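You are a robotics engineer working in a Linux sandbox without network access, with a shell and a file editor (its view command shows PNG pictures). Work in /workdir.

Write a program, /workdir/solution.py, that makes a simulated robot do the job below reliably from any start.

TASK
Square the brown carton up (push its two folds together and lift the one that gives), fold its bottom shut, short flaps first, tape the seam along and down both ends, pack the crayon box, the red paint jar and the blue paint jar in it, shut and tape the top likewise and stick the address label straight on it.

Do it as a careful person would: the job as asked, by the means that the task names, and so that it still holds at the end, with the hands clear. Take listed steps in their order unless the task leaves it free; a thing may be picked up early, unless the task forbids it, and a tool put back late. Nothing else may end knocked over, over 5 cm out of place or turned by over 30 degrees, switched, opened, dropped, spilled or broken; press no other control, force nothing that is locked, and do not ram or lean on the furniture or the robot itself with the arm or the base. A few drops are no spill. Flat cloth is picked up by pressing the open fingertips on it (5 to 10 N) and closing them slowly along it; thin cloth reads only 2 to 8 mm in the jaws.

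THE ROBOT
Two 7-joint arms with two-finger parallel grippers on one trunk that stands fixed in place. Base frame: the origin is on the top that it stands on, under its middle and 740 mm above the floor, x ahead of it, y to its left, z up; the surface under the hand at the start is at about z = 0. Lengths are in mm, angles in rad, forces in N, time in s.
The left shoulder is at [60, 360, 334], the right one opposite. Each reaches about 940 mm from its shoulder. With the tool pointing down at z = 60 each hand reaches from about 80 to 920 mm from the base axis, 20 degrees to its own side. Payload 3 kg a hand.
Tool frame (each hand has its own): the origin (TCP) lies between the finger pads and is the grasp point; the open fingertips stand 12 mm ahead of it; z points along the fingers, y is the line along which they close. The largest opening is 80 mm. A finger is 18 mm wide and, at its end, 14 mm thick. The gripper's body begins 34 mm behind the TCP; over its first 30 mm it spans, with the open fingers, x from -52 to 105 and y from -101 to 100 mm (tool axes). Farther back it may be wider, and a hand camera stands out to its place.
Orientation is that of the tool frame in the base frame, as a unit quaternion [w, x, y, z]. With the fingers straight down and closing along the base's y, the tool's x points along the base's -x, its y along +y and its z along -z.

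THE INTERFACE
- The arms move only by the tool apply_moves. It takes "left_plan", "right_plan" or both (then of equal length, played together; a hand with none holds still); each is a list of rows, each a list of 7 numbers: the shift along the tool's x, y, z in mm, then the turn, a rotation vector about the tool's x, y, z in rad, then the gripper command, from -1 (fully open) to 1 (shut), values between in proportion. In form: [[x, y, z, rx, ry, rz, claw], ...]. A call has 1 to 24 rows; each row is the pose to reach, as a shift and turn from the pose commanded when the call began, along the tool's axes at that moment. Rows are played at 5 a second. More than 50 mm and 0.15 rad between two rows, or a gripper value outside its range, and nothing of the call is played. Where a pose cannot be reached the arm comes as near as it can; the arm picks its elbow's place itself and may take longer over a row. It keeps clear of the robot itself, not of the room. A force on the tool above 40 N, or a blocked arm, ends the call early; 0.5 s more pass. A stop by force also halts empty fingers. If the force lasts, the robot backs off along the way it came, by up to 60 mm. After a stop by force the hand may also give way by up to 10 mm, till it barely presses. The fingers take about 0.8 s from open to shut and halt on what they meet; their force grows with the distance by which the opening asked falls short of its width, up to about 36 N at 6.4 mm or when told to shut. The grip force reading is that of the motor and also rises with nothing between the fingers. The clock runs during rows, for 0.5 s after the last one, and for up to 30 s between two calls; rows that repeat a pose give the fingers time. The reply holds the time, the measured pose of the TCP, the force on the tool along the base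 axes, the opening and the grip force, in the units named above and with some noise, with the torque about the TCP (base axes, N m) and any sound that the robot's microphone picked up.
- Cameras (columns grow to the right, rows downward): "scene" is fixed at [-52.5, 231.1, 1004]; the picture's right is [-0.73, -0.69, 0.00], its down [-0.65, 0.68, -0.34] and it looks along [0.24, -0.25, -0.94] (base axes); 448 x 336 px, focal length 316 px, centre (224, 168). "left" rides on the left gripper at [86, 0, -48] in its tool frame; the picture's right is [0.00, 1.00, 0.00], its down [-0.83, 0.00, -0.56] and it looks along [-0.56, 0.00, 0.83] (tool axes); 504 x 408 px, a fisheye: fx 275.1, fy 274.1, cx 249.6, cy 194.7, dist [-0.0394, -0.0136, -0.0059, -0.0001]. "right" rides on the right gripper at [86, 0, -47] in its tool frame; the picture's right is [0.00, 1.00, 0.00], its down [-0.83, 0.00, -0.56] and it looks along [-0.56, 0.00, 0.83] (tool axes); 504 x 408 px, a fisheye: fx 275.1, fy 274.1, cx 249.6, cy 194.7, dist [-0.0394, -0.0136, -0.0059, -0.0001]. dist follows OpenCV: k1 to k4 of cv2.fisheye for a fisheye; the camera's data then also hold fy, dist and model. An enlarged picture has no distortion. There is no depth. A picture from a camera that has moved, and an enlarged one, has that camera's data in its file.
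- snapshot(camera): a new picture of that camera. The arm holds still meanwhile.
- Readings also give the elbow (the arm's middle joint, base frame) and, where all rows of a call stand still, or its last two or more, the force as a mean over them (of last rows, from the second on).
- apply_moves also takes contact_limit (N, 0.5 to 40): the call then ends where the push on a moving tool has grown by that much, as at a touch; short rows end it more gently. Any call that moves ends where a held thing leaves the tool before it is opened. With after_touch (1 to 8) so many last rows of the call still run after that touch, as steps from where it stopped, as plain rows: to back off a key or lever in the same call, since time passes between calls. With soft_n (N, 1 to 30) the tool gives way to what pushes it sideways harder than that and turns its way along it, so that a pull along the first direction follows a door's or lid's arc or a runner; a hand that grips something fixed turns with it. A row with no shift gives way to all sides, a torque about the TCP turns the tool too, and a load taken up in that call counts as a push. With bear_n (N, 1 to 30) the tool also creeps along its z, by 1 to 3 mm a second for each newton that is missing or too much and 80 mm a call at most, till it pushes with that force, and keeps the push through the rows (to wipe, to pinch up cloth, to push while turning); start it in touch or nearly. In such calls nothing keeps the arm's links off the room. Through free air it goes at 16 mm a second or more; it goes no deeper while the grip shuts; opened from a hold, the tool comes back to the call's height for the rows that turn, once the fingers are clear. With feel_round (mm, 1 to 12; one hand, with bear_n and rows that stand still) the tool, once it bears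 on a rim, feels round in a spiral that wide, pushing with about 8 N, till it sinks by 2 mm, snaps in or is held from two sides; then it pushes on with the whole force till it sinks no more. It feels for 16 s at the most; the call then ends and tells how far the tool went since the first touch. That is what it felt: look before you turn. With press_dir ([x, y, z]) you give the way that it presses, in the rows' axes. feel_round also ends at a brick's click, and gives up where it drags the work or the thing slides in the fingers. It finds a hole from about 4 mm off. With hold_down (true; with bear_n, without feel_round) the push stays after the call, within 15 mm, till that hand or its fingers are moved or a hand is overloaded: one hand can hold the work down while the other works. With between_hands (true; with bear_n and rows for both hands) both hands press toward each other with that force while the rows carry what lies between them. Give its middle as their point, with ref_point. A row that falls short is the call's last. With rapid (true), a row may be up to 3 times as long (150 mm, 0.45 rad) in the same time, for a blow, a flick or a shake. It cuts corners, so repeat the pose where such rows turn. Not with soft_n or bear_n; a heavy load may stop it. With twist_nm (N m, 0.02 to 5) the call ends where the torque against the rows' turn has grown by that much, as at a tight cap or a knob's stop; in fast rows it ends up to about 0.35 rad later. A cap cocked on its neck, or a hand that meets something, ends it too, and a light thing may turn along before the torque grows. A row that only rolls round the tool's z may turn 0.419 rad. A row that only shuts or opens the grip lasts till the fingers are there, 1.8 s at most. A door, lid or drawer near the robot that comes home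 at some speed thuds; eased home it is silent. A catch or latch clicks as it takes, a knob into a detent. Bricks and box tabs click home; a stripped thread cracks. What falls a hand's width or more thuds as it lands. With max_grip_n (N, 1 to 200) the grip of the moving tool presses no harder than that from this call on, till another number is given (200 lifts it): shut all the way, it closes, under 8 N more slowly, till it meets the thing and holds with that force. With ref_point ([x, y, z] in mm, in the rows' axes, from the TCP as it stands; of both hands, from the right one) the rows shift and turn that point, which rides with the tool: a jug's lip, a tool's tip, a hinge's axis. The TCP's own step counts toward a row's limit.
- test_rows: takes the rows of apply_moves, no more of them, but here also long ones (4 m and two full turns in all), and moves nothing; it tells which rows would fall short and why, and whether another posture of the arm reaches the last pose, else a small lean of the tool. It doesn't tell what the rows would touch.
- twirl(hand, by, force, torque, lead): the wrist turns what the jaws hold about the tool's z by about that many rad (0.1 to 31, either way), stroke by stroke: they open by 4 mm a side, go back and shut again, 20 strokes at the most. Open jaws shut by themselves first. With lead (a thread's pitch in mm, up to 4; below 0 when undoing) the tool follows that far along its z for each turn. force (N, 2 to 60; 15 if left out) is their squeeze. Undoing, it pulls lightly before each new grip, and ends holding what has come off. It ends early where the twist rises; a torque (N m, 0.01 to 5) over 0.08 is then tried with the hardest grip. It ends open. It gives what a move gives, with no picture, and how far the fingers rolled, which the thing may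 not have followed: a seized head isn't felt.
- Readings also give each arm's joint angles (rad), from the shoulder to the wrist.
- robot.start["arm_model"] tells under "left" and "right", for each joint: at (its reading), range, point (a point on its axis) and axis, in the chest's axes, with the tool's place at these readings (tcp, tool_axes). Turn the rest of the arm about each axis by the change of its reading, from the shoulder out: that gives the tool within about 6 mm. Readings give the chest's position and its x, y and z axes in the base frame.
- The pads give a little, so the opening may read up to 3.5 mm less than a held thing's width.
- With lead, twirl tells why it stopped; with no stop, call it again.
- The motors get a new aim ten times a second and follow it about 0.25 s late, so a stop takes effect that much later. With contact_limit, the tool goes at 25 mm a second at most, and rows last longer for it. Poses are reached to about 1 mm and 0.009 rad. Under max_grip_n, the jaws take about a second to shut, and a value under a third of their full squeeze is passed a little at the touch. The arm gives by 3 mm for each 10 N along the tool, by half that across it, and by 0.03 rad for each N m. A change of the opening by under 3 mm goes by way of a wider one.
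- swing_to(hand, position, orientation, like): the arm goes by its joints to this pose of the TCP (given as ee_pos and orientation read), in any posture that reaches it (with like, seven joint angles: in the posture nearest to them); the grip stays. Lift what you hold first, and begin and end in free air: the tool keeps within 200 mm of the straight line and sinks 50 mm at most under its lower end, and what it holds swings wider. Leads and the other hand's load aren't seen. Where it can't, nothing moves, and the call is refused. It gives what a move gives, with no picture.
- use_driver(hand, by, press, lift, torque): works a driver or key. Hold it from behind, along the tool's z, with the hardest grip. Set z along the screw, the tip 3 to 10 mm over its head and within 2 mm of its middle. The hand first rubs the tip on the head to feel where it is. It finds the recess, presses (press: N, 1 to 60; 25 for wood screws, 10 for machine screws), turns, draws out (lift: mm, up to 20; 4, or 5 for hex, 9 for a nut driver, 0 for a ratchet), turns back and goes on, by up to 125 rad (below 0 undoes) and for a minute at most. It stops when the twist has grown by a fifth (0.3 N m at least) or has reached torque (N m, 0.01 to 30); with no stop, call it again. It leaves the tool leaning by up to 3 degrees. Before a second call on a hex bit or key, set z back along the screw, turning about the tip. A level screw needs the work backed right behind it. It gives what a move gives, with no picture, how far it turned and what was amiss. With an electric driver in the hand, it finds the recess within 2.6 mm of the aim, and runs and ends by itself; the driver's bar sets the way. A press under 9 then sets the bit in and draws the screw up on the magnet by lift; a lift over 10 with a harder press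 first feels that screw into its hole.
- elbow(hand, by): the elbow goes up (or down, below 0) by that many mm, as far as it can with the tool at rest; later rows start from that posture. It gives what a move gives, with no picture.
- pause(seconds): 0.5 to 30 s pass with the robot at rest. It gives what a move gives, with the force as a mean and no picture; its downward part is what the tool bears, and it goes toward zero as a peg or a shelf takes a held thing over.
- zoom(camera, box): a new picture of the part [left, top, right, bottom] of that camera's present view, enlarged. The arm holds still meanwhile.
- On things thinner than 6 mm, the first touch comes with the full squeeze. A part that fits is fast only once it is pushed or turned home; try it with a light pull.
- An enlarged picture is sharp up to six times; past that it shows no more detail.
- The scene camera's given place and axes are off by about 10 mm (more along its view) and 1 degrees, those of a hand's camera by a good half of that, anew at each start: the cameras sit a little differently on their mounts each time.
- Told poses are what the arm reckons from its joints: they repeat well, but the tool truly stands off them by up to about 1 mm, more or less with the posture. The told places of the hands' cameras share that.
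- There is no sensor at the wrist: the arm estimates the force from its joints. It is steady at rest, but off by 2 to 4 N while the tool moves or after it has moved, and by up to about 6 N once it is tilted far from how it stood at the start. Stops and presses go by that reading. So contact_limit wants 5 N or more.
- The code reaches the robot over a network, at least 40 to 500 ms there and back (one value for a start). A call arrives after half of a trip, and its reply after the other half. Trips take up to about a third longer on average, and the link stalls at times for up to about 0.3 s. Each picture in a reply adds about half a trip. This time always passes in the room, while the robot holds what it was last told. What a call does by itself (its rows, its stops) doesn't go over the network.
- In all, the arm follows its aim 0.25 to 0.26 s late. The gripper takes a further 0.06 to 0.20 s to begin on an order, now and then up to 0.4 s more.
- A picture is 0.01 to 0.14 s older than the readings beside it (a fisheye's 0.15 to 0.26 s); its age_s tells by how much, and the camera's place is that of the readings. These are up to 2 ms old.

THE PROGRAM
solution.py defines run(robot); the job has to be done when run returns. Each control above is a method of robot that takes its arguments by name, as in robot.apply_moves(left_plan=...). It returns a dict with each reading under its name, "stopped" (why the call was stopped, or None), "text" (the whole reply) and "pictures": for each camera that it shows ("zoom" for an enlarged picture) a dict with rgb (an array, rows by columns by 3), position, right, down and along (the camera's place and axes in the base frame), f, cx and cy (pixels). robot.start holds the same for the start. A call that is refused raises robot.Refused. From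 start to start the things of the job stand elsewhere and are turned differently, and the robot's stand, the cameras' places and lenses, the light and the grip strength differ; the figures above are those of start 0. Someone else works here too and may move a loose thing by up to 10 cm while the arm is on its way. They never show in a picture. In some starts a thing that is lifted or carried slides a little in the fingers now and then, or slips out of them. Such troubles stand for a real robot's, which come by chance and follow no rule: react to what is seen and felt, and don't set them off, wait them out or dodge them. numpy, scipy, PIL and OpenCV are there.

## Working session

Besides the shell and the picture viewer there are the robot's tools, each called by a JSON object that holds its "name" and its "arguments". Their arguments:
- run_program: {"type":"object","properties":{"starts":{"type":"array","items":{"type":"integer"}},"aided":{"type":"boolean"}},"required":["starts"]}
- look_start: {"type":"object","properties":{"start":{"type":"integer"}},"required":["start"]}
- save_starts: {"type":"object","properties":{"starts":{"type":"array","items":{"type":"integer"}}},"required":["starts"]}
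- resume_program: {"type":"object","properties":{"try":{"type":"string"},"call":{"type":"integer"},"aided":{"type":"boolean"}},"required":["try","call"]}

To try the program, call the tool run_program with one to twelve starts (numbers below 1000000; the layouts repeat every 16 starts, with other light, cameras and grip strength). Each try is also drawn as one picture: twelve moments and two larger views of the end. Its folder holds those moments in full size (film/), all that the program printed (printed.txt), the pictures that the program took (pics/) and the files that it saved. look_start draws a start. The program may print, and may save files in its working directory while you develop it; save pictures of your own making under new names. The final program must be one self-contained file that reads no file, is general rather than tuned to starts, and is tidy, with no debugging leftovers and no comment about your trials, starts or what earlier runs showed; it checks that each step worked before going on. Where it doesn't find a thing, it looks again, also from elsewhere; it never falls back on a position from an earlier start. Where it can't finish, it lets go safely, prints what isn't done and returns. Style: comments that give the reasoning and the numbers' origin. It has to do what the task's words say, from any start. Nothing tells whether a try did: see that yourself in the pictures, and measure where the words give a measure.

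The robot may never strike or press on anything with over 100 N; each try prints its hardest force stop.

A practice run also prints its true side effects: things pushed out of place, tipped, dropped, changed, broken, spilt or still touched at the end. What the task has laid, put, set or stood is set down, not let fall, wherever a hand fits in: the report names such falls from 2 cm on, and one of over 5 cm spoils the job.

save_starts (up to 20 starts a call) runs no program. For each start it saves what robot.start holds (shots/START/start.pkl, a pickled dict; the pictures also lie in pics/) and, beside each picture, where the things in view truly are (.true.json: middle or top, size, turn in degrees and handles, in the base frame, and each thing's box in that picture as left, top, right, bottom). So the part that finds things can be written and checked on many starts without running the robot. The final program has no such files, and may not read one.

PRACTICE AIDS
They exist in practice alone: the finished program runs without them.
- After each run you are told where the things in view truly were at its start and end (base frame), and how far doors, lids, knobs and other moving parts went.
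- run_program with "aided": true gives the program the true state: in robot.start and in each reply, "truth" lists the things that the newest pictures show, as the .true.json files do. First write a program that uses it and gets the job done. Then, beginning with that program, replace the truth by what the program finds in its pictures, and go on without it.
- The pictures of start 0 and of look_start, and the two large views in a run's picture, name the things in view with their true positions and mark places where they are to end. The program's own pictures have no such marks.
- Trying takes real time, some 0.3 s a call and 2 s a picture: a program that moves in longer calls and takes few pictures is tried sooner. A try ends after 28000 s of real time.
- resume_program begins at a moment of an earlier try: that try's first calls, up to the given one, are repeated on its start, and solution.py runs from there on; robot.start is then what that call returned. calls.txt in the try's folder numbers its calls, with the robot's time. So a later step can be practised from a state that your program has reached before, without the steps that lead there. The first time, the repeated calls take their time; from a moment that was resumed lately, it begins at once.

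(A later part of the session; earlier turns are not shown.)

```bash
cd /workdir && cat src/a_geom.py src/b_kin.py src/c_motion.py
```

```text
import collections
import copy
import itertools

import cv2
import numpy as np
from scipy.linalg import eigvalsh
from scipy.optimize import least_squares
from scipy.spatial.transform import Rotation

X, Y, Z = np.eye(3)
DEG = np.pi / 180
OTHER = {"left": "right", "right": "left"}


class Failed(Exception):
    """A step that could not be done; its text says which and why."""


class Slipped(Failed):
    """What a hand held has left its fingers."""


# ------------------------------------------------------------------ geometry
# Poses are 4x4 matrices in the base frame, lengths mm, angles rad.

def vec(*v):
    return np.array(v, float)


def unit(v):
    v = np.asarray(v, float)
    return v / np.linalg.norm(v, axis=-1, keepdims=True)


def norm(v):
    return np.linalg.norm(v, axis=-1)


def level(angle):
    return vec(np.cos(angle), np.sin(angle), 0)


def wrap(a, period=2 * np.pi):
    return (a + period / 2) % period - period / 2


def turn(axis, angle):
    return Rotation.from_rotvec(np.asarray(axis, float) * angle).as_matrix()


def rotvec(R):
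    return Rotation.from_matrix(R).as_rotvec()


def pose(p=(0, 0, 0), R=None):
    T = np.eye(4)
    T[:3, 3] = p
    if R is not None:
        T[:3, :3] = R
    return T


def flat_pose(x, y, yaw, z=0.0):
    return pose((x, y, z), turn(Z, yaw))


def yaw_of(T):
    return np.arctan2(T[1, 0], T[0, 0])


def inv(T):
    return pose(-T[:3, :3].T @ T[:3, 3], T[:3, :3].T)


def at(T, p):
    """The point(s) p of frame T, in the base frame."""
    return np.asarray(p, float) @ T[:3, :3].T + T[:3, 3]


def moved(T, d):
    return pose(T[:3, 3] + d, T[:3, :3])


def about(point, axis, angle):
    """The rigid turn about a line."""
    R = turn(axis, angle)
    return pose(point - R @ point, R)


def axes(z, x=None, y=None):
    """Right-handed axes with this z, and x (or y) as near to the given one as it can be."""
    z = unit(z)
    if x is None:
        x = np.cross(y, z)
    y = unit(np.cross(z, x))
    return np.column_stack([np.cross(y, z), y, z])


def placed(R, local, world):
    """The pose with axes R whose point `local` lies at `world`."""
    return pose(np.asarray(world, float) - R @ np.asarray(local, float), R)


def between(A, B, s):
    w = rotvec(B[:3, :3] @ A[:3, :3].T)
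    return pose(A[:3, 3] + s * (B[:3, 3] - A[:3, 3]), turn(w, s) @ A[:3, :3])


def gap(A, B):
    """Distance and angle between two poses."""
    return norm(A[:3, 3] - B[:3, 3]), norm(rotvec(A[:3, :3].T @ B[:3, :3]))


def steps_between(A, B, mm, rad):
    d, a = gap(A, B)
    return max(1, int(np.ceil(max(d / mm, a / rad) - 1e-6)))


def densify(poses, mm, rad):
    out = [poses[0]]
    for A, B in zip(poses, poses[1:]):
        n = steps_between(A, B, mm, rad)
        out += [between(A, B, k / n) for k in range(1, n + 1)]
    return out


# Each shape tells its distance from points, and how far rays go before they enter it.

def first_hit(near, far):
    """Where rays enter the overlap of the spans (last axis) in which they are inside a shape."""
    near, far = near.max(-1), far.min(-1)
    return np.where((near < far) & (near > 0), near, np.inf)


class Block:
    """A box, given by its bounds in frame T."""

    def __init__(self, low, high, T=np.eye(4)):
        low, high = vec(*low), vec(*high)
        self.R, self.centre, self.half = T[:3, :3], at(T, (low + high) / 2), (high - low) / 2

    def distance(self, p):
        d = np.abs((p - self.centre) @ self.R) - self.half
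        return norm(np.maximum(d, 0)) + np.minimum(d.max(-1), 0)

    def entry(self, origin, rays):
        way = rays @ self.R + 1e-12
        middle, half = (self.centre - origin) @ self.R / way, self.half / np.abs(way)
        return first_hit(middle - half, middle + half)

    def edges(self, spacing):
        """Points along the edges, each with its edge's direction."""
        for axis, a, b in itertools.product(range(3), (-1, 1), (-1, 1)):
            n = int(2 * self.half[axis] / spacing)
            for k in range(n):
                corner = np.roll([(2 * k + 1) / n - 1, a, b], axis) * self.half
                yield self.centre + self.R @ corner, self.R[:, axis]


class Post:
    """An upright cylinder."""

    def __init__(self, xy, radius, foot, top):
        self.xy, self.radius = vec(*xy[:2]), radius
        self.middle, self.half = (top + foot) / 2, (top - foot) / 2

    def distance(self, p):
        d = np.stack([norm(p[..., :2] - self.xy) - self.radius,
                      np.abs(p[..., 2] - self.middle) - self.half], -1)
        return norm(np.maximum(d, 0)) + np.minimum(d.max(-1), 0)

    def entry(self, origin, rays):
        to_axis, level, steep = self.xy - origin[:2], norm(rays[..., :2]) + 1e-12, rays[..., 2] + 1e-12
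        nearest = rays[..., :2] @ to_axis / level
        chord = np.sqrt(np.maximum(self.radius ** 2 - to_axis @ to_axis + nearest ** 2, 0))
        middle = np.stack([nearest / level, (self.middle - origin[2]) / steep], -1)
        half = np.stack([chord / level, self.half / np.abs(steep)], -1)
        return first_hit(middle - half, middle + half)

    def edges(self, spacing):
        for end, a in itertools.product((-1, 1), np.arange(0, 2 * np.pi, spacing / self.radius)):
            out = vec(np.cos(a), np.sin(a), 0)
            yield vec(*self.xy, self.middle + end * self.half) + self.radius * out, np.cross(Z, out)


class Balls:
    """A set of spheres, as which an arm is drawn."""

    def __init__(self, centres, radii):
        self.centres, self.radii = centres, radii

    def distance(self, p):
        d2 = (p ** 2).sum(-1)[..., None] - 2 * p @ self.centres.T + (self.centres ** 2).sum(-1)
        return (np.sqrt(np.maximum(d2, 0)) - self.radii).min(-1)

    def entry(self, origin, rays):
        nearest = rays @ (self.centres - origin).T
        chord = np.sqrt(np.maximum(self.radii ** 2 - norm(self.centres - origin) ** 2 + nearest ** 2, 0))
        return first_hit((nearest - chord)[..., None], (nearest + chord)[..., None]).min(-1)


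class Thing:
    """Shapes that stand together at the pose T (None while it is unknown). The thing is found
    by the outline of its `marked` shapes, which have its tint; the `plain` ones only take room."""

    def __init__(self, name, tint, marked, plain=(), T=None):
        self.name, self.tint, self.marked, self.plain, self.T = name, tint, list(marked), list(plain), T

    def distance(self, p):
        own = at(inv(self.T), p)
        return np.min([shape.distance(own) for shape in self.marked + self.plain], 0)

    def entry(self, origin, rays, shapes=None):
        origin, rays = at(inv(self.T), origin), rays @ self.T[:3, :3]
        shapes = self.marked + self.plain if shapes is None else shapes
        return np.min([shape.entry(origin, rays) for shape in shapes], 0, initial=np.inf)

    def edges(self, spacing):
        points, ways = zip(*[edge for shape in self.marked for edge in shape.edges(spacing)])
        return at(self.T, points), ways @ self.T[:3, :3].T

    def middle(self):
        points = self.edges(15)[0]
        return (points.min(0) + points.max(0)) / 2


# ------------------------------------------------------------------ the arm's shape and joints

def hand_balls():
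    """The gripper without its fingers as spheres (x, y, z, r) in the tool frame. The outer
    bounds are the stated ones; the parts within them were measured in pictures of the hand."""
    body = [(0, y, z, 21) for y in np.linspace(-81, 81, 9) for z in (-54, -78)]
    corners = [(x, y, -42, 9) for x in (-9, 9) for y in (-93, 93)]
    back_box = [(-37, y, z, 17) for y in (-6, 6) for z in (-58, -74)]
    camera = [(89, 0, -52, 19), (66, 0, -66, 10), (46, 0, -76, 12)]
    flange = [(0, 0, -92, 34), (0, 0, -135, 48)]
    plug_and_grip = [(0, y, -120, 24) for y in (-68, 68)]
    return np.array(body + corners + back_box + camera + flange + plug_and_grip, float)


class Chain:
    """One arm's kinematics from robot.start["arm_model"]; works on many postures at once."""

    def __init__(self, model, chest):
        self.q0 = vec(*model["at"])
        self.low, self.high = np.array(model["range"]).T
        self.point = at(chest, model["point"])
        self.axis = unit(np.array(model["axis"]) @ chest[:3, :3].T)
        tool_axes = Rotation.from_matrix(np.array(model["tool_axes"]).T).as_matrix()
        self.tool = chest @ pose(model["tcp"], tool_axes)
        self.cross = np.array([np.cross(a, np.eye(3)).T for a in self.axis])
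        self.shoulder = self.point[1]
        # Links as spheres: tubes of 60 mm radius, joint housings 65 mm to either side. The arms
        # mirror each other: the forearm's thin half runs on the side toward the other arm.
        p, a = self.point, self.axis
        upper, fore = unit(p[2] - p[1]), a[4] * np.sign(a[4] @ (p[4] - p[3]))
        back = -self.tool[:3, 2]
        at_elbow, at_wrist = -np.sign(self.shoulder[1]) * a[[3, 5]]
        balls = [(0, p[1] + s * a[1], 64) for s in (-65, 0, 65)]
        balls += [(0, p[1] - s * Z, 62) for s in (80, 150)]
        balls += [(1, p[1] + s * upper, 60) for s in (110, 170, 225)]
        balls += [(2, (p[2] + p[3]) / 2 - 40 * upper + 35 * at_elbow, 60)]
        balls += [(2, p[3] + s * at_elbow, 58) for s in (-55, 0, 55)]
        balls += [(3, (p[3] + p[4]) / 2 - 152 * fore - 35 * at_elbow, 60)]
        balls += [(4, p[4] - s * fore, 58) for s in (300, 250, 200)]
        balls += [(4, p[4] - s * fore + d * at_wrist, r) for s, d, r in ((140, 55, 42), (75, 80, 40), (0, 80, 54))]
        balls += [(5, p[4] + 10 * at_wrist, 56)]
        balls += [(5, p[6] + s * back, 48) for s in (70, 110, 145)]
        self.link = np.array([b[0] for b in balls])
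        self.centre = np.array([b[1] for b in balls])
        self.radius = np.array([b[2] for b in balls], float)

    def links(self, Q):
        """Turn (n,7,3,3) and shift (n,7,3) of each link from the model's posture."""
        d = np.atleast_2d(Q) - self.q0
        s, c = np.sin(d)[..., None, None], np.cos(d)[..., None, None]
        own = np.eye(3) + s * self.cross + (1 - c) * (self.cross @ self.cross)
        shift = self.point - (own @ self.point[..., None])[..., 0]
        R, t = own.copy(), shift.copy()
        for j in range(1, 7):
            R[:, j] = R[:, j - 1] @ own[:, j]
            t[:, j] = t[:, j - 1] + (R[:, j - 1] @ shift[:, j, :, None])[..., 0]
        return R, t

    def tools(self, R, t):
        return R[:, 6] @ self.tool[:3, :3], R[:, 6] @ self.tool[:3, 3] + t[:, 6]

    def tool_pose(self, q):
        Rt, pt = self.tools(*self.links(q))
        return pose(pt[0], Rt[0])

    def solve(self, Q, T, rounds):
        """Least joint change from each posture in Q to the pose T; also the error left, in mm
        (a radian counts as 300 mm)."""
        Q = np.atleast_2d(Q).copy()
        for k in range(rounds + 1):
            R, t = self.links(Q)
            Rt, pt = self.tools(R, t)
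            e = np.hstack([T[:3, 3] - pt, 300 * rotvec(T[:3, :3] @ Rt.transpose(0, 2, 1))])
            if k == rounds or np.abs(e).max() < 0.05:
                return Q, norm(e)
            a = (R @ self.axis[..., None])[..., 0]
            p = (R @ self.point[..., None])[..., 0] + t
            J = np.concatenate([np.cross(a, pt[:, None] - p), 300 * a], -1)
            step = (J @ np.linalg.solve(J.transpose(0, 2, 1) @ J + 25 * np.eye(6), e[..., None]))[..., 0]
            step *= np.minimum(1, 0.5 / (np.abs(step).max(1, keepdims=True) + 1e-9))
            Q = np.clip(Q + step, self.low, self.high)

    def balls(self, Q, on_tool):
        """Centres (n,m,3) and radii of the links' spheres, followed by those on the tool."""
        R, t = self.links(Q)
        Rt, pt = self.tools(R, t)
        arm = (R[:, self.link] @ self.centre[..., None])[..., 0] + t[:, self.link]
        hand = on_tool[:, :3] @ Rt.transpose(0, 2, 1) + pt[:, None]
        return np.concatenate([arm, hand], 1), np.concatenate([self.radius, on_tool[:, 3]])


HAND_BALLS = hand_balls()
NO_LOAD = np.zeros((0, 4))
TIP = 12.4      # from the TCP to the fingertips
Way = collections.namedtuple("Way", "track margin merit number")


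class Arm:
    """What is known of one arm: its latest readings and the pose and opening last ordered."""

    def __init__(self, name, start):
        chest = pose(start["chest position"], np.array(start["chest axes"]).T)
        self.name, self.chain = name, Chain(start["arm_model"][name], chest)
        self.read(start)
        self.aim, self.opening = self.T.copy(), min(self.width, 80.0)
        self.held, self.held_at = None, None    # a thing, and the tool's pose in that thing's frame
        self.load = NO_LOAD                     # the same thing as spheres in the tool frame

    def read(self, reply):
        def get(key):
            return np.array(reply[f"{self.name}_{key}"], float)
        self.T = pose(get("ee_pos"), Rotation.from_quat(np.roll(get("orientation"), -1)).as_matrix())
        self.q, self.force, self.moment = get("joint angles"), get("ft_force"), get("moment")
        self.width = float(get("grip_width"))

    def on_tool(self, opening=None, fingers=True, load=None):
        """Spheres that ride on the tool. A finger is 14 mm thick at its end and 26 at its root."""
        half = (self.opening if opening is None else opening) / 2
        tips = [(0, s * (half + y), z, r) for s in (-1, 1)
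                for y, z, r in ((7, 3, 10), (10, -12, 11), (17, -27, 13))]
        return np.vstack([HAND_BALLS] + [tips] * fingers + [self.load if load is None else load])

    def as_obstacle(self, track=None):
        """The room that the arm takes now, or all along a track of postures."""
        centres, radii = self.chain.balls(self.q if track is None else track, self.on_tool(self.width))
        return Balls(centres.reshape(-1, 3), np.tile(radii, len(centres)))


def poses_of(path):
    return [step[0] if isinstance(step, tuple) else step for step in path]


class Motion:
    """Moves both arms among the known obstacles."""

    def __init__(self, robot):
        self.robot = robot
        self.arm = {hand: Arm(hand, robot.start) for hand in OTHER}
        self.heard = []
        self.random = np.random.default_rng(0)
        self.things = []
        # Where the arms may not go: the wall behind the table, the wall to its right, the shelf
        # over it, and the unseen room above and behind the robot.
        far = 3000
        self.room = [Block((735, -far, 0), (far, far, far)), Block((-far, -far, 0), (far, -1070, far)),
                     Block((450, -far, 712), (far, far, far)), Block((-far, -far, 980), (far, far, far)),
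                     Block((-far, -far, 0), (-400, far, far))]
        # The robot's own fixed parts: the camera mast (it leans back by 1 in 4), its foot and
        # bracket, and the arms' feet.
        heights = np.arange(100, 1150, 35.0)
        mast = np.column_stack([np.maximum(25 - heights / 4, -165), 0 * heights, heights])
        self.frame = [Balls(mast, np.where(heights > 850, 100.0, 24.0)), Post((0, 0), 50, 0, 90),
< truncated lines 380-392 >
...m(P[:, beyond_elbow:, None] - P[:, None, :near_shoulder])
        least = (own - r[beyond_elbow:, None] - r[:near_shoulder]).min((1, 2))
        P, r = P[:, near_shoulder - 2:], r[near_shoulder - 2:]
        shapes = self.frame + self.room + list(extra) + [self.arm[OTHER[hand]].as_obstacle()] * other
        shapes += [thing for thing in self.things if thing not in skip]
        free = P[..., 2]
        for shape in shapes:
            free = np.minimum(free, shape.distance(P))
        return np.minimum(least, (free - r).min(1))

    def postures(self, hand, path, seeds, **how):
        """Ways for the arm to follow a path of tool poses from postures near the seeds: their
        joint tracks, margins and merits. A margin is the least clearance in mm, and no more
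        than 100 mm for each radian left to a joint's stop."""
        arm = self.arm[hand]
        chain = arm.chain
        Q, error = chain.solve(seeds, path[0], 40)
        tracks = Q[error < 0.5, None]
        for T in densify(path, 30, 0.15)[1:]:
            if len(tracks):
                Q, error = chain.solve(tracks[:, -1], T, 5)
                smooth = (error < 0.5) & (np.abs(Q - tracks[:, -1]).max(1) < 0.55)
                tracks = np.concatenate([tracks, Q[:, None]], 1)[smooth]
        if not len(tracks):
            return tracks, np.zeros(0), np.zeros(0)
        free = self.clearance(hand, tracks.reshape(-1, 7), **how).reshape(tracks.shape[:2])
        play = np.minimum(tracks - chain.low, chain.high - tracks).min((1, 2))
        margin = np.minimum(free.min(1), 100 * play)
        merit = (np.minimum(margin, 25) + 15 * np.minimum(play, 0.5)
                 - 2 * norm(tracks[:, 0] - arm.q) - 2 * np.abs(tracks[:, :, 2]).mean(1))
        return tracks, margin, merit

    def swept(self, hand, path):
        """The room that the arm will take when it follows a path from where it is."""
        arm = self.arm[hand]
        track = [arm.q]
        for T in densify([arm.aim] + path, 40, 0.2)[1:]:
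            track.append(arm.chain.solve(track[-1], T, 8)[0][0])
        return arm.as_obstacle(np.array(track))

    def route(self, hand, goal):
        """Postures from the present one to the goal with free straight ways between them: directly,
        else with the tool raised at both ends, else by two random trees grown toward each other."""
        arm = self.arm[hand]
        ends = np.array([arm.q, goal])
        at_ends = self.clearance(hand, ends)

        def reach(a, b):
            """How much of the way from a to b is free: by 25 mm, or less close to a tight end."""
            s = np.linspace(0, 1, 2 + int(np.abs(b - a).max() / 0.04))
            Q = a + s[:, None] * (b - a)
            needed = np.minimum(25, (at_ends - 2 + 15 * norm(Q[:, None] - ends)).min(1))
            blocked = np.flatnonzero(self.clearance(hand, Q) < needed)
            return s[max(blocked[0] - 2, 0)] if len(blocked) else 1.0

        def grow(tree, target, stride):
            branch = min(tree, key=lambda b: norm(b[-1] - target))
            step = (target - branch[-1]) * min(1, stride / (norm(target - branch[-1]) + 1e-9))
            part = reach(branch[-1], branch[-1] + step)
            if part > 0:
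                tree.append(branch + [branch[-1] + part * step])
            return part

        def raised(q, height):
            T = arm.chain.tool_pose(q)
            for z in np.arange(T[2, 3], height, 40):
                q = arm.chain.solve(q, moved(T, Z * (z + 40 - T[2, 3])), 6)[0][0]
            return np.clip(q, arm.chain.low + 0.15, arm.chain.high - 0.15)

        def shortened(way):
            for _ in range(4):
                way = [a + s * (b - a) for a, b in zip(way, way[1:]) for s in (0, 0.5)] + way[-1:]
                short, i = [way[0]], 0
                while i < len(way) - 1:
                    i = next(j for j in range(len(way) - 1, i, -1) if j == i + 1 or reach(way[i], way[j]) == 1)
                    short.append(way[i])
                way = short[::-1]
            return way

        if reach(*ends) == 1:
            return list(ends)
        for height in (200, 280, 360, 440):
            way = [ends[0], raised(ends[0], height), raised(ends[1], height), ends[1]]
            if all(reach(a, b) == 1 for a, b in zip(way, way[1:])):
                return shortened(way)
        trees = [[[ends[0]]], [[ends[1]]]]
        for k in range(1500):
            mine, theirs = trees[k % 2], trees[1 - k % 2]
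            middle = ends[0] + self.random.uniform() * (ends[1] - ends[0])
            sample = middle + self.random.normal(0, min(0.3 + k / 200, 1.5), 7)
            sample = np.clip(sample, arm.chain.low + 0.1, arm.chain.high - 0.1)
            if grow(mine, sample, 0.9) > 0 and grow(theirs, mine[-1][-1], np.inf) == 1:
                return shortened(trees[0][-1] + trees[1][-1][-2::-1])
        return None

    # -------------------------------------------------------------- moving

    def note(self, reply):
        """Take in a reply; gives why the robot stopped, or None."""
        self.clock = reply["t"]  #DEV
        for arm in self.arm.values():
            arm.read(reply)
        for line in reply["text"].splitlines():
            if line.startswith("heard:"):
                self.heard += line[6:].replace(",", " ").split()
        return reply["stopped"]

    def check_hold(self, stopped):
        if stopped and "left the tool" in stopped:
            raise Slipped("a thing slipped out of the fingers")

    def swing(self, hand, q, T=None):
        """Go to a posture by the joints, in pieces short enough that swing_to takes them straight."""
        arm = self.arm[hand]
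        first = arm.q
        n = max(1, int(np.ceil(np.abs((q - first) * (1, 1, 1, 1, 0.7, 0.7, 0.3)).max() / 0.7)))
        for k in range(1, n + 1):
            like = first + (q - first) * k / n
            goal = T if k == n and T is not None else arm.chain.tool_pose(like)
            turned = np.roll(Rotation.from_matrix(goal[:3, :3]).as_quat(), 1)
            try:
                stopped = self.note(self.robot.swing_to(hand=hand, position=goal[:3, 3].tolist(),
                                                        orientation=turned.tolist(), like=like.tolist()))
            except self.robot.Refused as why:
                log("refused", hand, like, why)  #DEV
                return False
            arm.aim = arm.T.copy() if stopped else goal
            log("swing", hand, arm.T[:3, 3], "q", arm.q, "off", np.abs(arm.q - like).max(), stopped, level=1 if stopped or np.abs(arm.q - like).max() > 0.15 else 2)  #DEV
            self.check_hold(stopped)
            if stopped or np.abs(arm.q - like).max() > 0.35:
                return False
        return True

    def go_to(self, hand, q, T=None):
        """Go to a posture round the obstacles; tells whether the arm got there."""
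        way = self.route(hand, q)
        return bool(way) and all(self.swing(hand, p) for p in way[1:-1]) and self.swing(hand, q, T)

    def choices(self, hand, paths, least=0.0, **how):
        """Ways to follow one of several paths that do the same work, best first. While even the
        best is tight, more are sought: near the best ones so far, and at random."""
        arm, ways = self.arm[hand], []
        for _ in range(4):
            for number, path in enumerate(paths):
                near = np.repeat([arm.q] + [w.track[0] for w in ways if w.number == number][:2], 8, 0)
                seeds = np.vstack([arm.q, self.random.normal(near, 0.3),
                                   self.random.uniform(arm.chain.low, arm.chain.high, (30 + 90 // len(paths), 7))])
                ways += [Way(*way, number) for way in zip(*self.postures(hand, poses_of(path), seeds, **how))]
            ways.sort(key=lambda way: -way.merit)
            if ways and ways[0].margin > 14:
                break
        log("choices", hand, len(ways), ways and (round(max(ways, key=lambda w: w.merit).margin), dev_why(self, hand, max(ways, key=lambda w: w.merit).track, **how)), level=2 if any(w.margin > least + 5 for w in ways) else 1)  #DEV
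        return [way for way in ways if way.margin > least]

    def travel(self, hand, *paths, **how):
        """Bring the hand through free air to the first pose of one of the paths, in a posture
        from which the rest of it can be followed, and give that path's number."""
        for attempt in range(6):
            ways = self.choices(hand, paths, **how)
            if ways:
                way = ways[attempt // 2 * 3 % len(ways)]
                if self.go_to(hand, way.track[0], poses_of(paths[way.number])[0]):
                    return way.number
        raise Failed(f"the {hand} hand found no way to {np.round(poses_of(paths[0])[0][:3, 3])}")

    def apart(self, left, right):
        """Least distance between the arms while they run along two tracks in step."""
        balls = []
        for arm, track in zip(self.arm.values(), (left, right)):
            steps = np.linspace(0, len(track) - 1, 9).round().astype(int)
            balls.append(arm.chain.balls(track[steps], arm.on_tool()))
        (A, a), (B, b) = balls
        return (norm(A[:, :, None] - B[:, None]) - a[:, None] - b).min()

    def travel_both(self, paths, **how):
        """Like travel, for work that the hands do together; `paths` holds each hand's choices."""
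        for attempt in range(6):
            ways = [self.choices(hand, paths[hand], other=False, **how)[attempt // 3 * 2:][:10] for hand in OTHER]
            pairs = [(self.apart(a.track, b.track), a, b) for a, b in itertools.product(*ways)]
            pairs = [p for p in pairs if p[0] > 0]
            if not pairs:
                continue
            chosen = dict(zip(OTHER, max(pairs, key=lambda p: min(p[0], 30) + p[1].merit + p[2].merit)[1:]))
            # The hand whose place is the freer of the other arm goes first.
            room = {"left": self.apart(chosen["left"].track[:1], self.arm["right"].q[None]),
                    "right": self.apart(self.arm["left"].q[None], chosen["right"].track[:1])}
            order = sorted(OTHER, key=room.get, reverse=True)
            if room[order[0]] < 25:
                self.park(order[1])
            if all(self.go_to(h, chosen[h].track[0], poses_of(paths[h][chosen[h].number])[0]) for h in order):
                return {hand: way.number for hand, way in chosen.items()}
        raise Failed("the hands found no way to their work")

    def park(self, hand):
        """Hold the hand high in front of its own shoulder, out of the other's way."""
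        side = 1 if hand == "left" else -1
        self.travel(hand, [pose((400, 480 * side, 400), axes(-Z, x=-X))])

    def follow(self, speed=150.0, spin=0.7, dwell=0, left=None, right=None, **options):
        """Lead the tools along their paths, in step with each other, at `speed` mm/s and `spin`
        rad/s at most. A path holds poses, or pairs of a pose and the jaws' opening. Gives why
        the robot stopped, or None."""
        paths = {}
        for h, path in (("left", left), ("right", right)):
            if path is not None:
                paths[h] = [(self.arm[h].aim, self.arm[h].opening)]
                for step in path:
                    paths[h].append(step if isinstance(step, tuple) else (step, paths[h][-1][1]))
        rows = {h: [] for h in paths}
        for i in range(1, min(map(len, paths.values()))):
            n = max(steps_between(p[i - 1][0], p[i][0], speed / 5, spin / 5) for p in paths.values())
            for h, p in paths.items():
                (A, a), (B, b) = p[i - 1], p[i]
                rows[h] += [(between(A, B, k / n), a + (b - a) * k / n) for k in range(1, n + 1)]
        rows = {h: r + r[-1:] * dwell for h, r in rows.items()}
        for first in range(0, min(map(len, rows.values())), 24):
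            plans = {}
            for h in rows:
                arm = self.arm[h]
                steps = [(inv(arm.aim) @ T, opening) for T, opening in rows[h][first:first + 24]]
                plans[h + "_plan"] = [[*S[:3, 3].tolist(), *rotvec(S[:3, :3]).tolist(),
                                       float(np.clip(1 - opening / 40, -1, 1))] for S, opening in steps]
                arm.aim, arm.opening = rows[h][first + len(steps) - 1]
            stopped = self.note(self.robot.apply_moves(**plans, **options))
            for h in rows:
                arm = self.arm[h]
                log("rows", h, "t", self.clock, arm.T[:3, 3], "err", arm.T[:3, 3] - arm.aim[:3, 3], gap(arm.T, arm.aim)[1], "F", arm.force, "w", arm.width, "q", arm.q, stopped, level=1 if stopped else 2)  #DEV
                off, askew = gap(arm.T, arm.aim)
                if not stopped and "bear_n" not in options and (off > 14 or askew > 0.12):
                    stopped = "the arm fell short"
                if stopped or "bear_n" in options:
                    arm.aim = arm.T.copy()
            if stopped:
                self.check_hold(stopped)
                return stopped
        return None

    def move(self, hand, *path, **options):
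        """Follow a path with one hand; a stop is a failure."""
        self.move_both(**{hand: path}, **options)

    def move_both(self, **options):
        stopped = self.follow(**options)
        if stopped:
            raise Failed(f"a move was stopped ({stopped})")

    def shift(self, hand, d, **options):
        self.move(hand, moved(self.arm[hand].aim, d), **options)

    def touch(self, hand, d, speed=15):
        """Shift by d, but only till the tool meets something; tells whether it did."""
        return bool(self.follow(**{hand: [moved(self.arm[hand].aim, d)]}, speed=speed, contact_limit=5))

    def grip(self, hand, opening, **options):
        """Set the jaws' opening in mm; gives the opening that they came to."""
        arm = self.arm[hand]
        if opening != arm.opening or options:
            arm.opening = float(opening)
            self.follow(**{hand: [arm.aim]}, **options)
        return arm.width

    def take(self, hand, thing, width, load=NO_LOAD):
        """Shut the jaws on a thing of this width; the pads give, so it may read 3.5 mm less."""
        arm = self.arm[hand]
        self.grip(hand, 0)
        log("take", thing.name, arm.width)  #DEV
        if MOCK: arm.width = width  #DEV
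        if not max(width - 3.5, width / 3) < arm.width < width + 2:
            self.grip(hand, min(width + 24, 80))
            raise Failed(f"the jaws missed the {thing.name}")
        arm.held, arm.held_at, arm.load = thing, inv(thing.T) @ arm.aim, load
        self.things.remove(thing)

    def let_go(self, hand, opening, T):
        """Open the jaws, and expect what they held at the pose T."""
        arm = self.arm[hand]
        self.grip(hand, opening)
        arm.held.T = T
        self.things.append(arm.held)
        arm.held, arm.load = None, NO_LOAD

    def rest(self, seconds=0.5):
        self.note(self.robot.pause(seconds=seconds))
```

```bash
cd /workdir && sed -n 58,78p src/c_motion.py; cat src/d_view.py src/e_things.py src/f_eyes.py
```

```text
        # bracket, and the arms' feet.
        heights = np.arange(100, 1150, 35.0)
        mast = np.column_stack([np.maximum(25 - heights / 4, -165), 0 * heights, heights])
        self.frame = [Balls(mast, np.where(heights > 850, 100.0, 24.0)), Post((0, 0), 50, 0, 90),
                      Block((-150, -32, 75), (72, 32, 112))]
        for arm in self.arm.values():
            foot = arm.chain.shoulder * (1, 1, 0)
            self.frame += [Post(foot, 74, 0, 140), Block((-155, -95, 0), (-35, 95, 90), pose(foot))]

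    # -------------------------------------------------------------- planning

    def clearance(self, hand, Q, skip=(), extra=(), other=True, **tool):
        """Least distance (mm) of each posture from the table, the robot and the things."""
        arm = self.arm[hand]
        P, r = arm.chain.balls(Q, arm.on_tool(**tool))
        near_shoulder, beyond_elbow = 8, 17     # counts of Chain's spheres, from the foot out
        own = norm(P[:, beyond_elbow:, None] - P[:, None, :near_shoulder])
        least = (own - r[beyond_elbow:, None] - r[:near_shoulder]).min((1, 2))
        P, r = P[:, near_shoulder - 2:], r[near_shoulder - 2:]
        shapes = self.frame + self.room + list(extra) + [self.arm[OTHER[hand]].as_obstacle()] * other
        shapes += [thing for thing in self.things if thing not in skip]
# ------------------------------------------------------------------ pictures

class View:
    """A picture with its camera. `fix` is the camera's true pose in its told frame, and `robot`
    holds the robot's shapes as they stood."""

    def __init__(self, picture, fix=np.eye(4), robot=()):
        self.rgb, self.robot = np.asarray(picture["rgb"], np.uint8), list(robot)
        told_axes = np.array([picture["right"], picture["down"], picture["along"]], float).T
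        self.told = pose(picture["position"], Rotation.from_matrix(told_axes).as_matrix())
        self.T = self.told @ fix
        self.f = vec(picture["f"], picture.get("fy", picture["f"]))
        self.centre = vec(picture["cx"], picture["cy"]) - 0.5     # pixel n spans n to n + 1
        self.dist = picture["dist"] if picture.get("model") == "fisheye" else None

    def bend(self, angle):
        return angle * np.polyval([*self.dist[::-1], 1], angle ** 2)

    def pixel(self, p):
        """Where points show; those behind the camera or outside the lens come out far off."""
        c = (np.asarray(p, float) - self.T[:3, 3]) @ self.T[:3, :3]
        out = norm(c[..., :2]) + 1e-9
        angle = np.arctan2(out, c[..., 2])
        radius = np.tan(angle) if self.dist is None else self.bend(angle)
        return c[..., :2] * (np.where(angle < 1.05, radius, 99) / out)[..., None] * self.f + self.centre

    def own_ray(self, uv):
        n = (np.asarray(uv, float) - self.centre) / self.f
        if self.dist is not None:
            angles = np.linspace(0, 1.3, 400)
            radius = norm(n)[..., None] + 1e-9
            n = n * np.tan(np.interp(radius, self.bend(angles), angles)) / radius
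        return unit(np.concatenate([n, np.ones_like(n[..., :1])], -1))

    def sees(self, p, others=()):
        """Which points lie in the picture, hidden neither by the robot nor by the other things."""
        uv, eye = self.pixel(p), self.T[:3, 3]
        shown = ((uv > 2) & (uv < vec(*self.rgb.shape[1::-1]) - 3)).all(-1)
        for shape in self.robot + list(others):
            shown &= shape.entry(eye, unit(p - eye)) > norm(p - eye) - 3
        return shown

    def tinted(self, tint):
        """How much each pixel has of a tint, in units of its contrast; 8 damps the dark's grain."""
        smooth = cv2.GaussianBlur(self.rgb.astype(np.float32), (0, 0), 0.7)
        return (np.log(smooth + 8) @ vec(*tint.weights) / tint.contrast).astype(np.float32)

    def colour(self, p, image=None):
        """The picture's values at a grid (rows, columns, 3) of points."""
        image = self.rgb if image is None else image
        return cv2.remap(image.astype(np.float32), self.pixel(p).astype(np.float32), None, cv2.INTER_LINEAR)


def grid(T, xs, ys):
    """Points of frame T's x-y plane, as (len(ys), len(xs), 3)."""
    x, y = np.meshgrid(xs, ys)
    return at(T, np.stack([x, y, 0 * x], -1))


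def table_matches(a, b, points, shown_a, shown_b):
    """Marks on the table that two views share, as rays in each camera's own frame. Both views
    are redrawn as seen from above, where they differ by a small shift only."""
    def detail(view):
        grey = np.log(view.colour(points).mean(-1) + 10)
        return cv2.GaussianBlur(grey, (0, 0), 1.0) - cv2.GaussianBlur(grey, (0, 0), 6)

    half, reach = 11, 24        # a patch's half width, and the largest shift looked for, in cells
    one, two = detail(a), detail(b)
    both = cv2.erode((shown_a & shown_b).astype(np.uint8), np.ones((35, 35)))
    inner = np.zeros_like(both)
    inner[half + reach:-half - reach, half + reach:-half - reach] = 1
    corners = cv2.goodFeaturesToTrack(one, 400, 1e-4, 10, mask=both * inner, blockSize=9)
    along, across = points[0, 1] - points[0, 0], points[1, 0] - points[0, 0]
    pairs = []
    for u, v in [] if corners is None else corners.reshape(-1, 2).astype(int):
        def around(image, r):
            return image[v - r:v + r + 1, u - r:u + r + 1]
        score = cv2.matchTemplate(around(two, half + reach), around(one, half), cv2.TM_CCOEFF_NORMED)
        j, i = np.unravel_index(score.argmax(), score.shape)
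        if not (3 <= min(i, j) and max(i, j) <= 2 * reach - 3):
            continue
        rival = score.copy()
        rival[j - 3:j + 4, i - 3:i + 4] = 0
        if score[j, i] > max(0.75, rival.max() + 0.06):
            s = score[j - 1:j + 2, i - 1:i + 2]
            slope = vec(s[1, 2] - s[1, 0], s[2, 1] - s[0, 1]) / 2
            mixed = (s[2, 2] + s[0, 0] - s[0, 2] - s[2, 0]) / 4
            curve = [[s[1, 2] + s[1, 0] - 2 * s[1, 1], mixed], [mixed, s[2, 1] + s[0, 1] - 2 * s[1, 1]]]
            du, dv = vec(i, j) - reach - np.clip(np.linalg.pinv(curve) @ slope, -1, 1)
            pairs.append((points[v, u], points[v, u] + du * along + dv * across))
    pairs = np.reshape(pairs, (-1, 2, 3))
    return a.own_ray(a.pixel(pairs[:, 0])), b.own_ray(b.pixel(pairs[:, 1]))


def mount_error(matches):
    """How a hand camera truly sits, from marks that must lie at one place in all its views.
    A mark's height only shifts it along the line between the two cameras, so that part of the
    mismatch is weighed apart: marks on the table give both parts, others just one."""
    def mismatch(x):
        fix, parts = pose(x[:3], turn(x[3:], DEG)), []
        for a, b, *rays in matches:
            places, slopes = [], []
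            for view, own in zip((a, b), rays):
                T = view.told @ fix
                ray = own @ T[:3, :3].T
                slopes.append(ray[:, :2] / ray[:, 2:])
                places.append(T[:2, 3] - T[2, 3] * slopes[-1])
            d, way = places[0] - places[1], unit(slopes[0] - slopes[1])
            parts += [d[:, 0] * way[:, 1] - d[:, 1] * way[:, 0], (d * way).sum(1)]
        return np.concatenate(parts)

    x = np.zeros(6)
    spread = vec(5, 5, 5, 0.6, 0.6, 0.6)        # the stated size of the error, mm and degrees
    for scale in (6, 3, 1.5, 0.8, 0.5, 0.5, 0.5):
        weight = 1 / scale / (1 + (mismatch(x) / scale) ** 2)
        x = least_squares(lambda y: np.r_[weight * mismatch(y), y / spread], x).x
    return pose(x[:3], turn(x[3:], DEG)), int((np.abs(mismatch(x)) < 0.7).sum())


class Outline:
    """The outline that a thing shows in a view: points on it, and the way out at each."""

    def __init__(self, thing, view, others):
        eye = view.T[:3, 3]
        size = np.ptp(thing.edges(15)[0], axis=0).max()
        points, ways = thing.edges(2 + size / 40)
        out = unit(np.cross(ways, points - eye))
        inner, outer, well_in, well_out = (
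            thing.entry(eye, unit(points + s * out - eye), thing.marked) < np.inf for s in (-0.3, 0.3, -5, 5))
        out[outer] *= -1
        keep = (inner != outer) & ~np.where(outer, well_in, well_out)
        for p in (points - 2 * out, points + 2 * out):
            keep &= view.sees(p, others)
        keep &= thing.entry(eye, unit(points - eye), thing.plain) > norm(points - eye) - 3
        self.view, self.image = view, view.tinted(thing.tint)
        self.points, self.out = points[keep], out[keep]
        self.pixel_size = norm(self.points - eye)[:, None] / view.f[0]

    def contrast(self, moves, depth):
        """For each rigid move (n,4,4) of the thing and each point: by how much the tint is
        stronger `depth` mm inside the outline than outside it."""
        side = self.out * np.maximum(depth, 1.5 * self.pixel_size)
        inside, outside = (p @ moves[:, :3, :3].transpose(0, 2, 1) + moves[:, None, :3, 3]
                           for p in (self.points - side, self.points + side))
        values = [cv2.remap(self.image, self.view.pixel(p).astype(np.float32), None, cv2.INTER_LINEAR,
                            borderValue=np.nan) for p in (inside, outside)]
        return np.nan_to_num(values[0] - values[1])


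def fit(thing, views, others, reach, spin, plane=np.eye(3)):
    """Shift the thing by up to `reach` mm along the x and y of `plane`, and turn it by up to `spin`
    about its z, to where its outline fits the views best; the search goes from coarse to fine.
    Gives that pose and its support: the share of the outline that is seen there, counted in the
    direction where it is least, so that a long edge alone can't vouch for a thing."""
    thing = copy.copy(thing)

    def outlines():
        return [o for o in (Outline(thing, view, others) for view in views) if len(o.points)]

    def moves(x):
        M = np.tile(np.eye(4), (len(x), 1, 1))
        M[:, :3, :3] = turn(plane[:, 2], x[:, 2:] / radius)
        M[:, :3, 3] = middle - M[:, :3, :3] @ middle + x[:, :2] @ plane[:, :2].T
        return M

    def scores(x, depth):
        return np.concatenate([sum(np.tanh(o.contrast(moves(x[k:k + 2000]), depth)).sum(1) for o in shown)
                               for k in range(0, len(x), 2000)])

    radius = norm(thing.edges(15)[0] - thing.middle()).mean()
    coarse = min(max(reach / 8, 2), radius / 5, 10)
    for step, last, span in ((coarse, 2, (reach, reach, spin * radius)), (1, 0.25, (4, 4, 4 * bool(spin)))):
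        shown, middle = outlines(), thing.middle()
        if not shown:
            return thing.T, 0.0
        counts = np.ceil(vec(*span) / step).astype(int)
        x = step * np.array(list(itertools.product(*[range(-n, n + 1) for n in counts])))
        around = np.array(list(itertools.product(*[(-1, 0, 1) if n else (0,) for n in counts])))
        while step > last:
            x, step = x[np.argsort(-scores(x, step))[:30]], step / 2
            x = np.unique((x[:, None] + step * around).reshape(-1, 3).round(3), axis=0)
        thing.T = moves(x)[scores(x, step).argmax()] @ thing.T
    shown, freedoms = outlines(), 3 if spin else 2
    seen, all_of_it = np.zeros((freedoms, freedoms)), 2 * np.eye(freedoms)  # 2 points' worth of doubt
    for o in shown:
        lever = np.cross(plane[:, 2], o.points - thing.middle()) / radius
        J = np.column_stack([o.out @ plane[:, :2], (o.out * lever).sum(1)])[:, :freedoms]
        found = o.contrast(np.eye(4)[None], 2.5)[0] > 0.5
        seen, all_of_it = seen + J[found].T @ J[found], all_of_it + J.T @ J
    return thing.T, eigvalsh(seen, all_of_it)[0]


# ------------------------------------------------------------------ the things of the job
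# Their sizes were measured in pictures. A tint weighs the logarithms of red, green and blue;
# with weights that sum to 0, shadows and wood grain drop out, and as only its step across an
# outline counts, so does a colour cast. Its contrast is about half of that step.

Tint = collections.namedtuple("Tint", "weights contrast")
BROWN = Tint((1, -0.6, -0.4), 0.07)
ORANGE = Tint((1, 0, -1), 0.3)
RED = Tint((1, -1.5, 0.5), 0.3)
BLUE = Tint((-1, 0, 1), 0.5)
YELLOW = Tint((-0.5, 1.5, -1), 0.35)
WHITE = Tint((-1, 0, 1), 0.15)
BRIGHT = Tint((0, 0, 1), 0.3)

HALF_LONG, HALF_WIDE, FLAP = 104.0, 74.0, 71.0      # the carton outside, and a flap's length
HINGE = {"short": vec(102, 0, 44), "long": vec(72, 0, 48)}      # from the middle of the walls
SHUT, ON_FLAPS = 50.0, 119.0        # from there to a shut end, and to the tips of open flaps
BOARD_TOP = 6.0
ROLLER = vec(141.5, -50.5, 28)      # the middle of the tape gun's roller
LEAFLET_FACE = pose((0, -96.5, 0), turn(X, -29.3 * DEG))


class Carton(Thing):
    """Its frame lies on the table under its middle, x along the long walls. Its shape is told by
    quarters:     by how many quarter turns about x the end that is being worked on is off upright;
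    walls:        the angle between the walls, which hinge at their inner faces (200 by 140 mm);
    short, long:  the angles of that end's flaps, in degrees from open (0) toward shut (90);
    lower:        the same for the flaps of the other end."""

    def __init__(self, **shape):
        super().__init__("carton", BROWN, [])
        self.shape = {"quarters": 0, "walls": 90, "short": 0, "long": 0, "lower": 0}
        self.reshape(**shape)

    def reshape(self, **changes):
        self.shape = shape = {**self.shape, **changes}
        across = 70 * level(shape["walls"] * DEG)
        self.height = across[1] + 4 if shape["quarters"] else SHUT if shape["lower"] else ON_FLAPS
        middle = pose(Z * self.height, turn(X, shape["quarters"] * np.pi / 2))
        walls = (("short", 70, flat_pose(100, 0, (shape["walls"] - 90) * DEG)),
                 ("long", 100, flat_pose(*across[:2], np.pi / 2)))
        self.marked = []
        for (kind, half, wall), side in itertools.product(walls, (0, np.pi)):
            sheet, up = middle @ flat_pose(0, 0, side) @ wall @ pose(2 * X), HINGE[kind][2]
            self.marked.append(Block((-2, -half, -up), (2, half, up), sheet))
            for end, angle in ((0, shape[kind]), (np.pi, shape["lower"])):
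                flap = sheet @ pose(R=turn(X, end)) @ pose(Z * up, turn(Y, -angle * DEG))
                self.marked.append(Block((-2, 2 - half, 0), (2, half - 2, FLAP), flap))


def leaflet():
    """A sheet that leans back (toward y) on two fins."""
    return Thing("leaflet", WHITE, [Block((-210, 0, 0), (210, 1.5, 304), LEAFLET_FACE)],
                 [Block((-185, -30, 0), (185, 0, 210), pose((0, 96, 0), turn(X, 26 * DEG)))])


def tape_gun():
    """Lying on its side, x toward its nose; the handle and the roll's hub are red."""
    return Thing("tape gun", RED, [Block((-153.5, -28, 14), (-25, -10, 44)), Post((37, 8), 37, 53.5, 54.5)],
                 [Post((37, 8), 54, 0, 53), Post(ROLLER, 16, 0, 52), Block((60, -55, 0), (135, 0, 52))])


def label():
    """x runs from the end that is pinched to the other."""
    return Thing("label", BRIGHT, [Block((-45, -31, -0.3), (45, 31, 0.3))])


FEEDER = Block((-21, -58, -75), (93, 58, -1))       # under the label, which overhangs it by 24 mm


def goods_board():
    return Thing("goods board", BROWN, [Block((-85, -80, 0), (85, 80, BOARD_TOP))])


def crayon_box():
    return Thing("crayon box", YELLOW, [Block((-26, -47.5, 0), (26, 47.5, 22))])


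def jar(name, tint):
    """Lid and paint have the same tint, but the paint shows only dimly through the glass."""
    return Thing(name, tint, [Post((0, 0), 24, 31, 40)], [Post((0, 0), 22, 0, 28)])


# ------------------------------------------------------------------ looking

SEEN = 0.5      # the least support at which a thing counts as found


def down(heading, lean=0.0):
    """Axes of a tool that points down, its camera toward the heading and its back leaning that way."""
    return turn(Z, heading) @ turn(Y, lean) @ axes(-Z, x=X)


class Eyes(Motion):
    """Finds things with the hand cameras. The scene camera is left aside: it is too coarse for
    this work, and the arms hide much from it."""

    def __init__(self, robot):
        super().__init__(robot)
        self.mount = {h: inv(self.arm[h].T) @ View(robot.start["pictures"][h]).told for h in OTHER}
        self.fix = {h: np.eye(4) for h in OTHER}

    def view(self, hand):
        picture = self.robot.snapshot(camera=hand)["pictures"][hand]
        return View(picture, self.fix[hand], self.frame + [arm.as_obstacle() for arm in self.arm.values()])

    def look(self, hand, eye, target, turns=range(0, 360, 45)):
        """A view of a point from a place, the picture's right toward any of `turns` (degrees);
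        given as a list, which is empty if the camera can't get there."""
        cameras = [pose(eye, axes(vec(*target) - eye, x=level(a * DEG))) for a in turns]
        try:
            self.travel(hand, *[[T @ inv(self.mount[hand])] for T in cameras], least=15)
        except Failed:
            log("no look", hand, vec(*eye))  #DEV
            return []
        self.rest()     # pictures are older than the readings, so the arm must have come to rest
        return [self.view(hand)]

    def calibrate(self, hand, stations):
        """Learn how the hand's camera sits from views of the table; gives these views."""
        views = [view for eye, target, a in stations for view in self.look(hand, eye, target, [a])]
        if MOCK: return views  #DEV
        middle = np.mean([target for _, target, _ in stations], 0)
        points = grid(pose(middle), np.arange(-250, 300.0), np.arange(-300, 300.0))
        shown = {view: view.sees(points[::5, ::5]).repeat(5, 0).repeat(5, 1) for view in views}
        matches = [(a, b, *table_matches(a, b, points, shown[a], shown[b]))
                   for a, b in itertools.combinations(views, 2)]
        self.fix[hand], agreeing = mount_error(matches)
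        log("calibrated", hand, self.fix[hand][:3, 3], rotvec(self.fix[hand][:3, :3]) / DEG, agreeing, [len(m[2]) for m in matches])  #DEV
        for view in views:
            view.T = view.told @ self.fix[hand]
        return views

    def spot(self, thing, views, reach, spin):
        """Look for a thing within `reach` mm and `spin` degrees of its pose, and update that."""
        spin *= DEG * any(isinstance(shape, Block) for shape in thing.marked)    # round things don't turn
        if MOCK: views = []  #DEV
        T, support = fit(thing, views, [other for other in self.things if other is not thing], reach, spin)
        T, support = dev_spot(self, thing, views, reach, spin, T, support)  #DEV
        if support >= SEEN:
            thing.T = T
        return support >= SEEN

    def search(self, thing, hands, reach=200, spin=90):
        """Look for a thing from one side after another."""
        middle, views = thing.middle(), []
        for bearing, hand in itertools.product((150, 210, 90, 270, 0), hands):
            eye = vec(*middle[:2], 330 + middle[2] / 2) + 130 * level(bearing * DEG)
            eye[0] = np.clip(eye[0], 260, 520)      # where the hands have room
            if self.arm[OTHER[hand]].as_obstacle().distance(eye) < 200:
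                self.park(OTHER[hand])
            new = self.look(hand, eye, middle)
            views = views[-1:] + new
            if new and self.spot(thing, views, reach, spin):
                return
        raise Failed(f"the {thing.name} was not found")

    def find(self, thing, hands=tuple(OTHER)):
        """Update a thing's pose; tells whether the hands could stay where they were for that."""
        views = [self.view(hand) for hand in hands]
        if self.spot(thing, views, 16, 6) or self.spot(thing, views, 130, 45):
            return True
        self.search(thing, hands)
        return False

    def approach(self, thing, paths, **how):
        """Bring one hand or both to the start of their work on a thing. paths(T) gives each hand's
        choice of paths for the thing at T. The thing may be moved while the arms are on their way,
        so it is looked at on arrival. Gives each hand's path, fitted to what was seen."""
        how.setdefault("skip", [thing])
        for _ in range(5):
            planned, choices = thing.T, paths(thing.T)
            if len(choices) == 2:
                chosen = self.travel_both(choices, **how)
            else:
                chosen = {hand: self.travel(hand, *choices[hand], **how) for hand in choices}
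            stayed = self.find(thing, list(chosen))
            off, askew = gap(planned, thing.T)
            if stayed and off < 12 and askew < 5 * DEG:
                return {hand: paths(thing.T)[hand][number] for hand, number in chosen.items()}
        raise Failed(f"the {thing.name} was never where the hands came to it")

    def reach_for(self, thing, hand, paths, **how):
        return self.approach(thing, lambda T: {hand: paths(T)}, **how)[hand]
```

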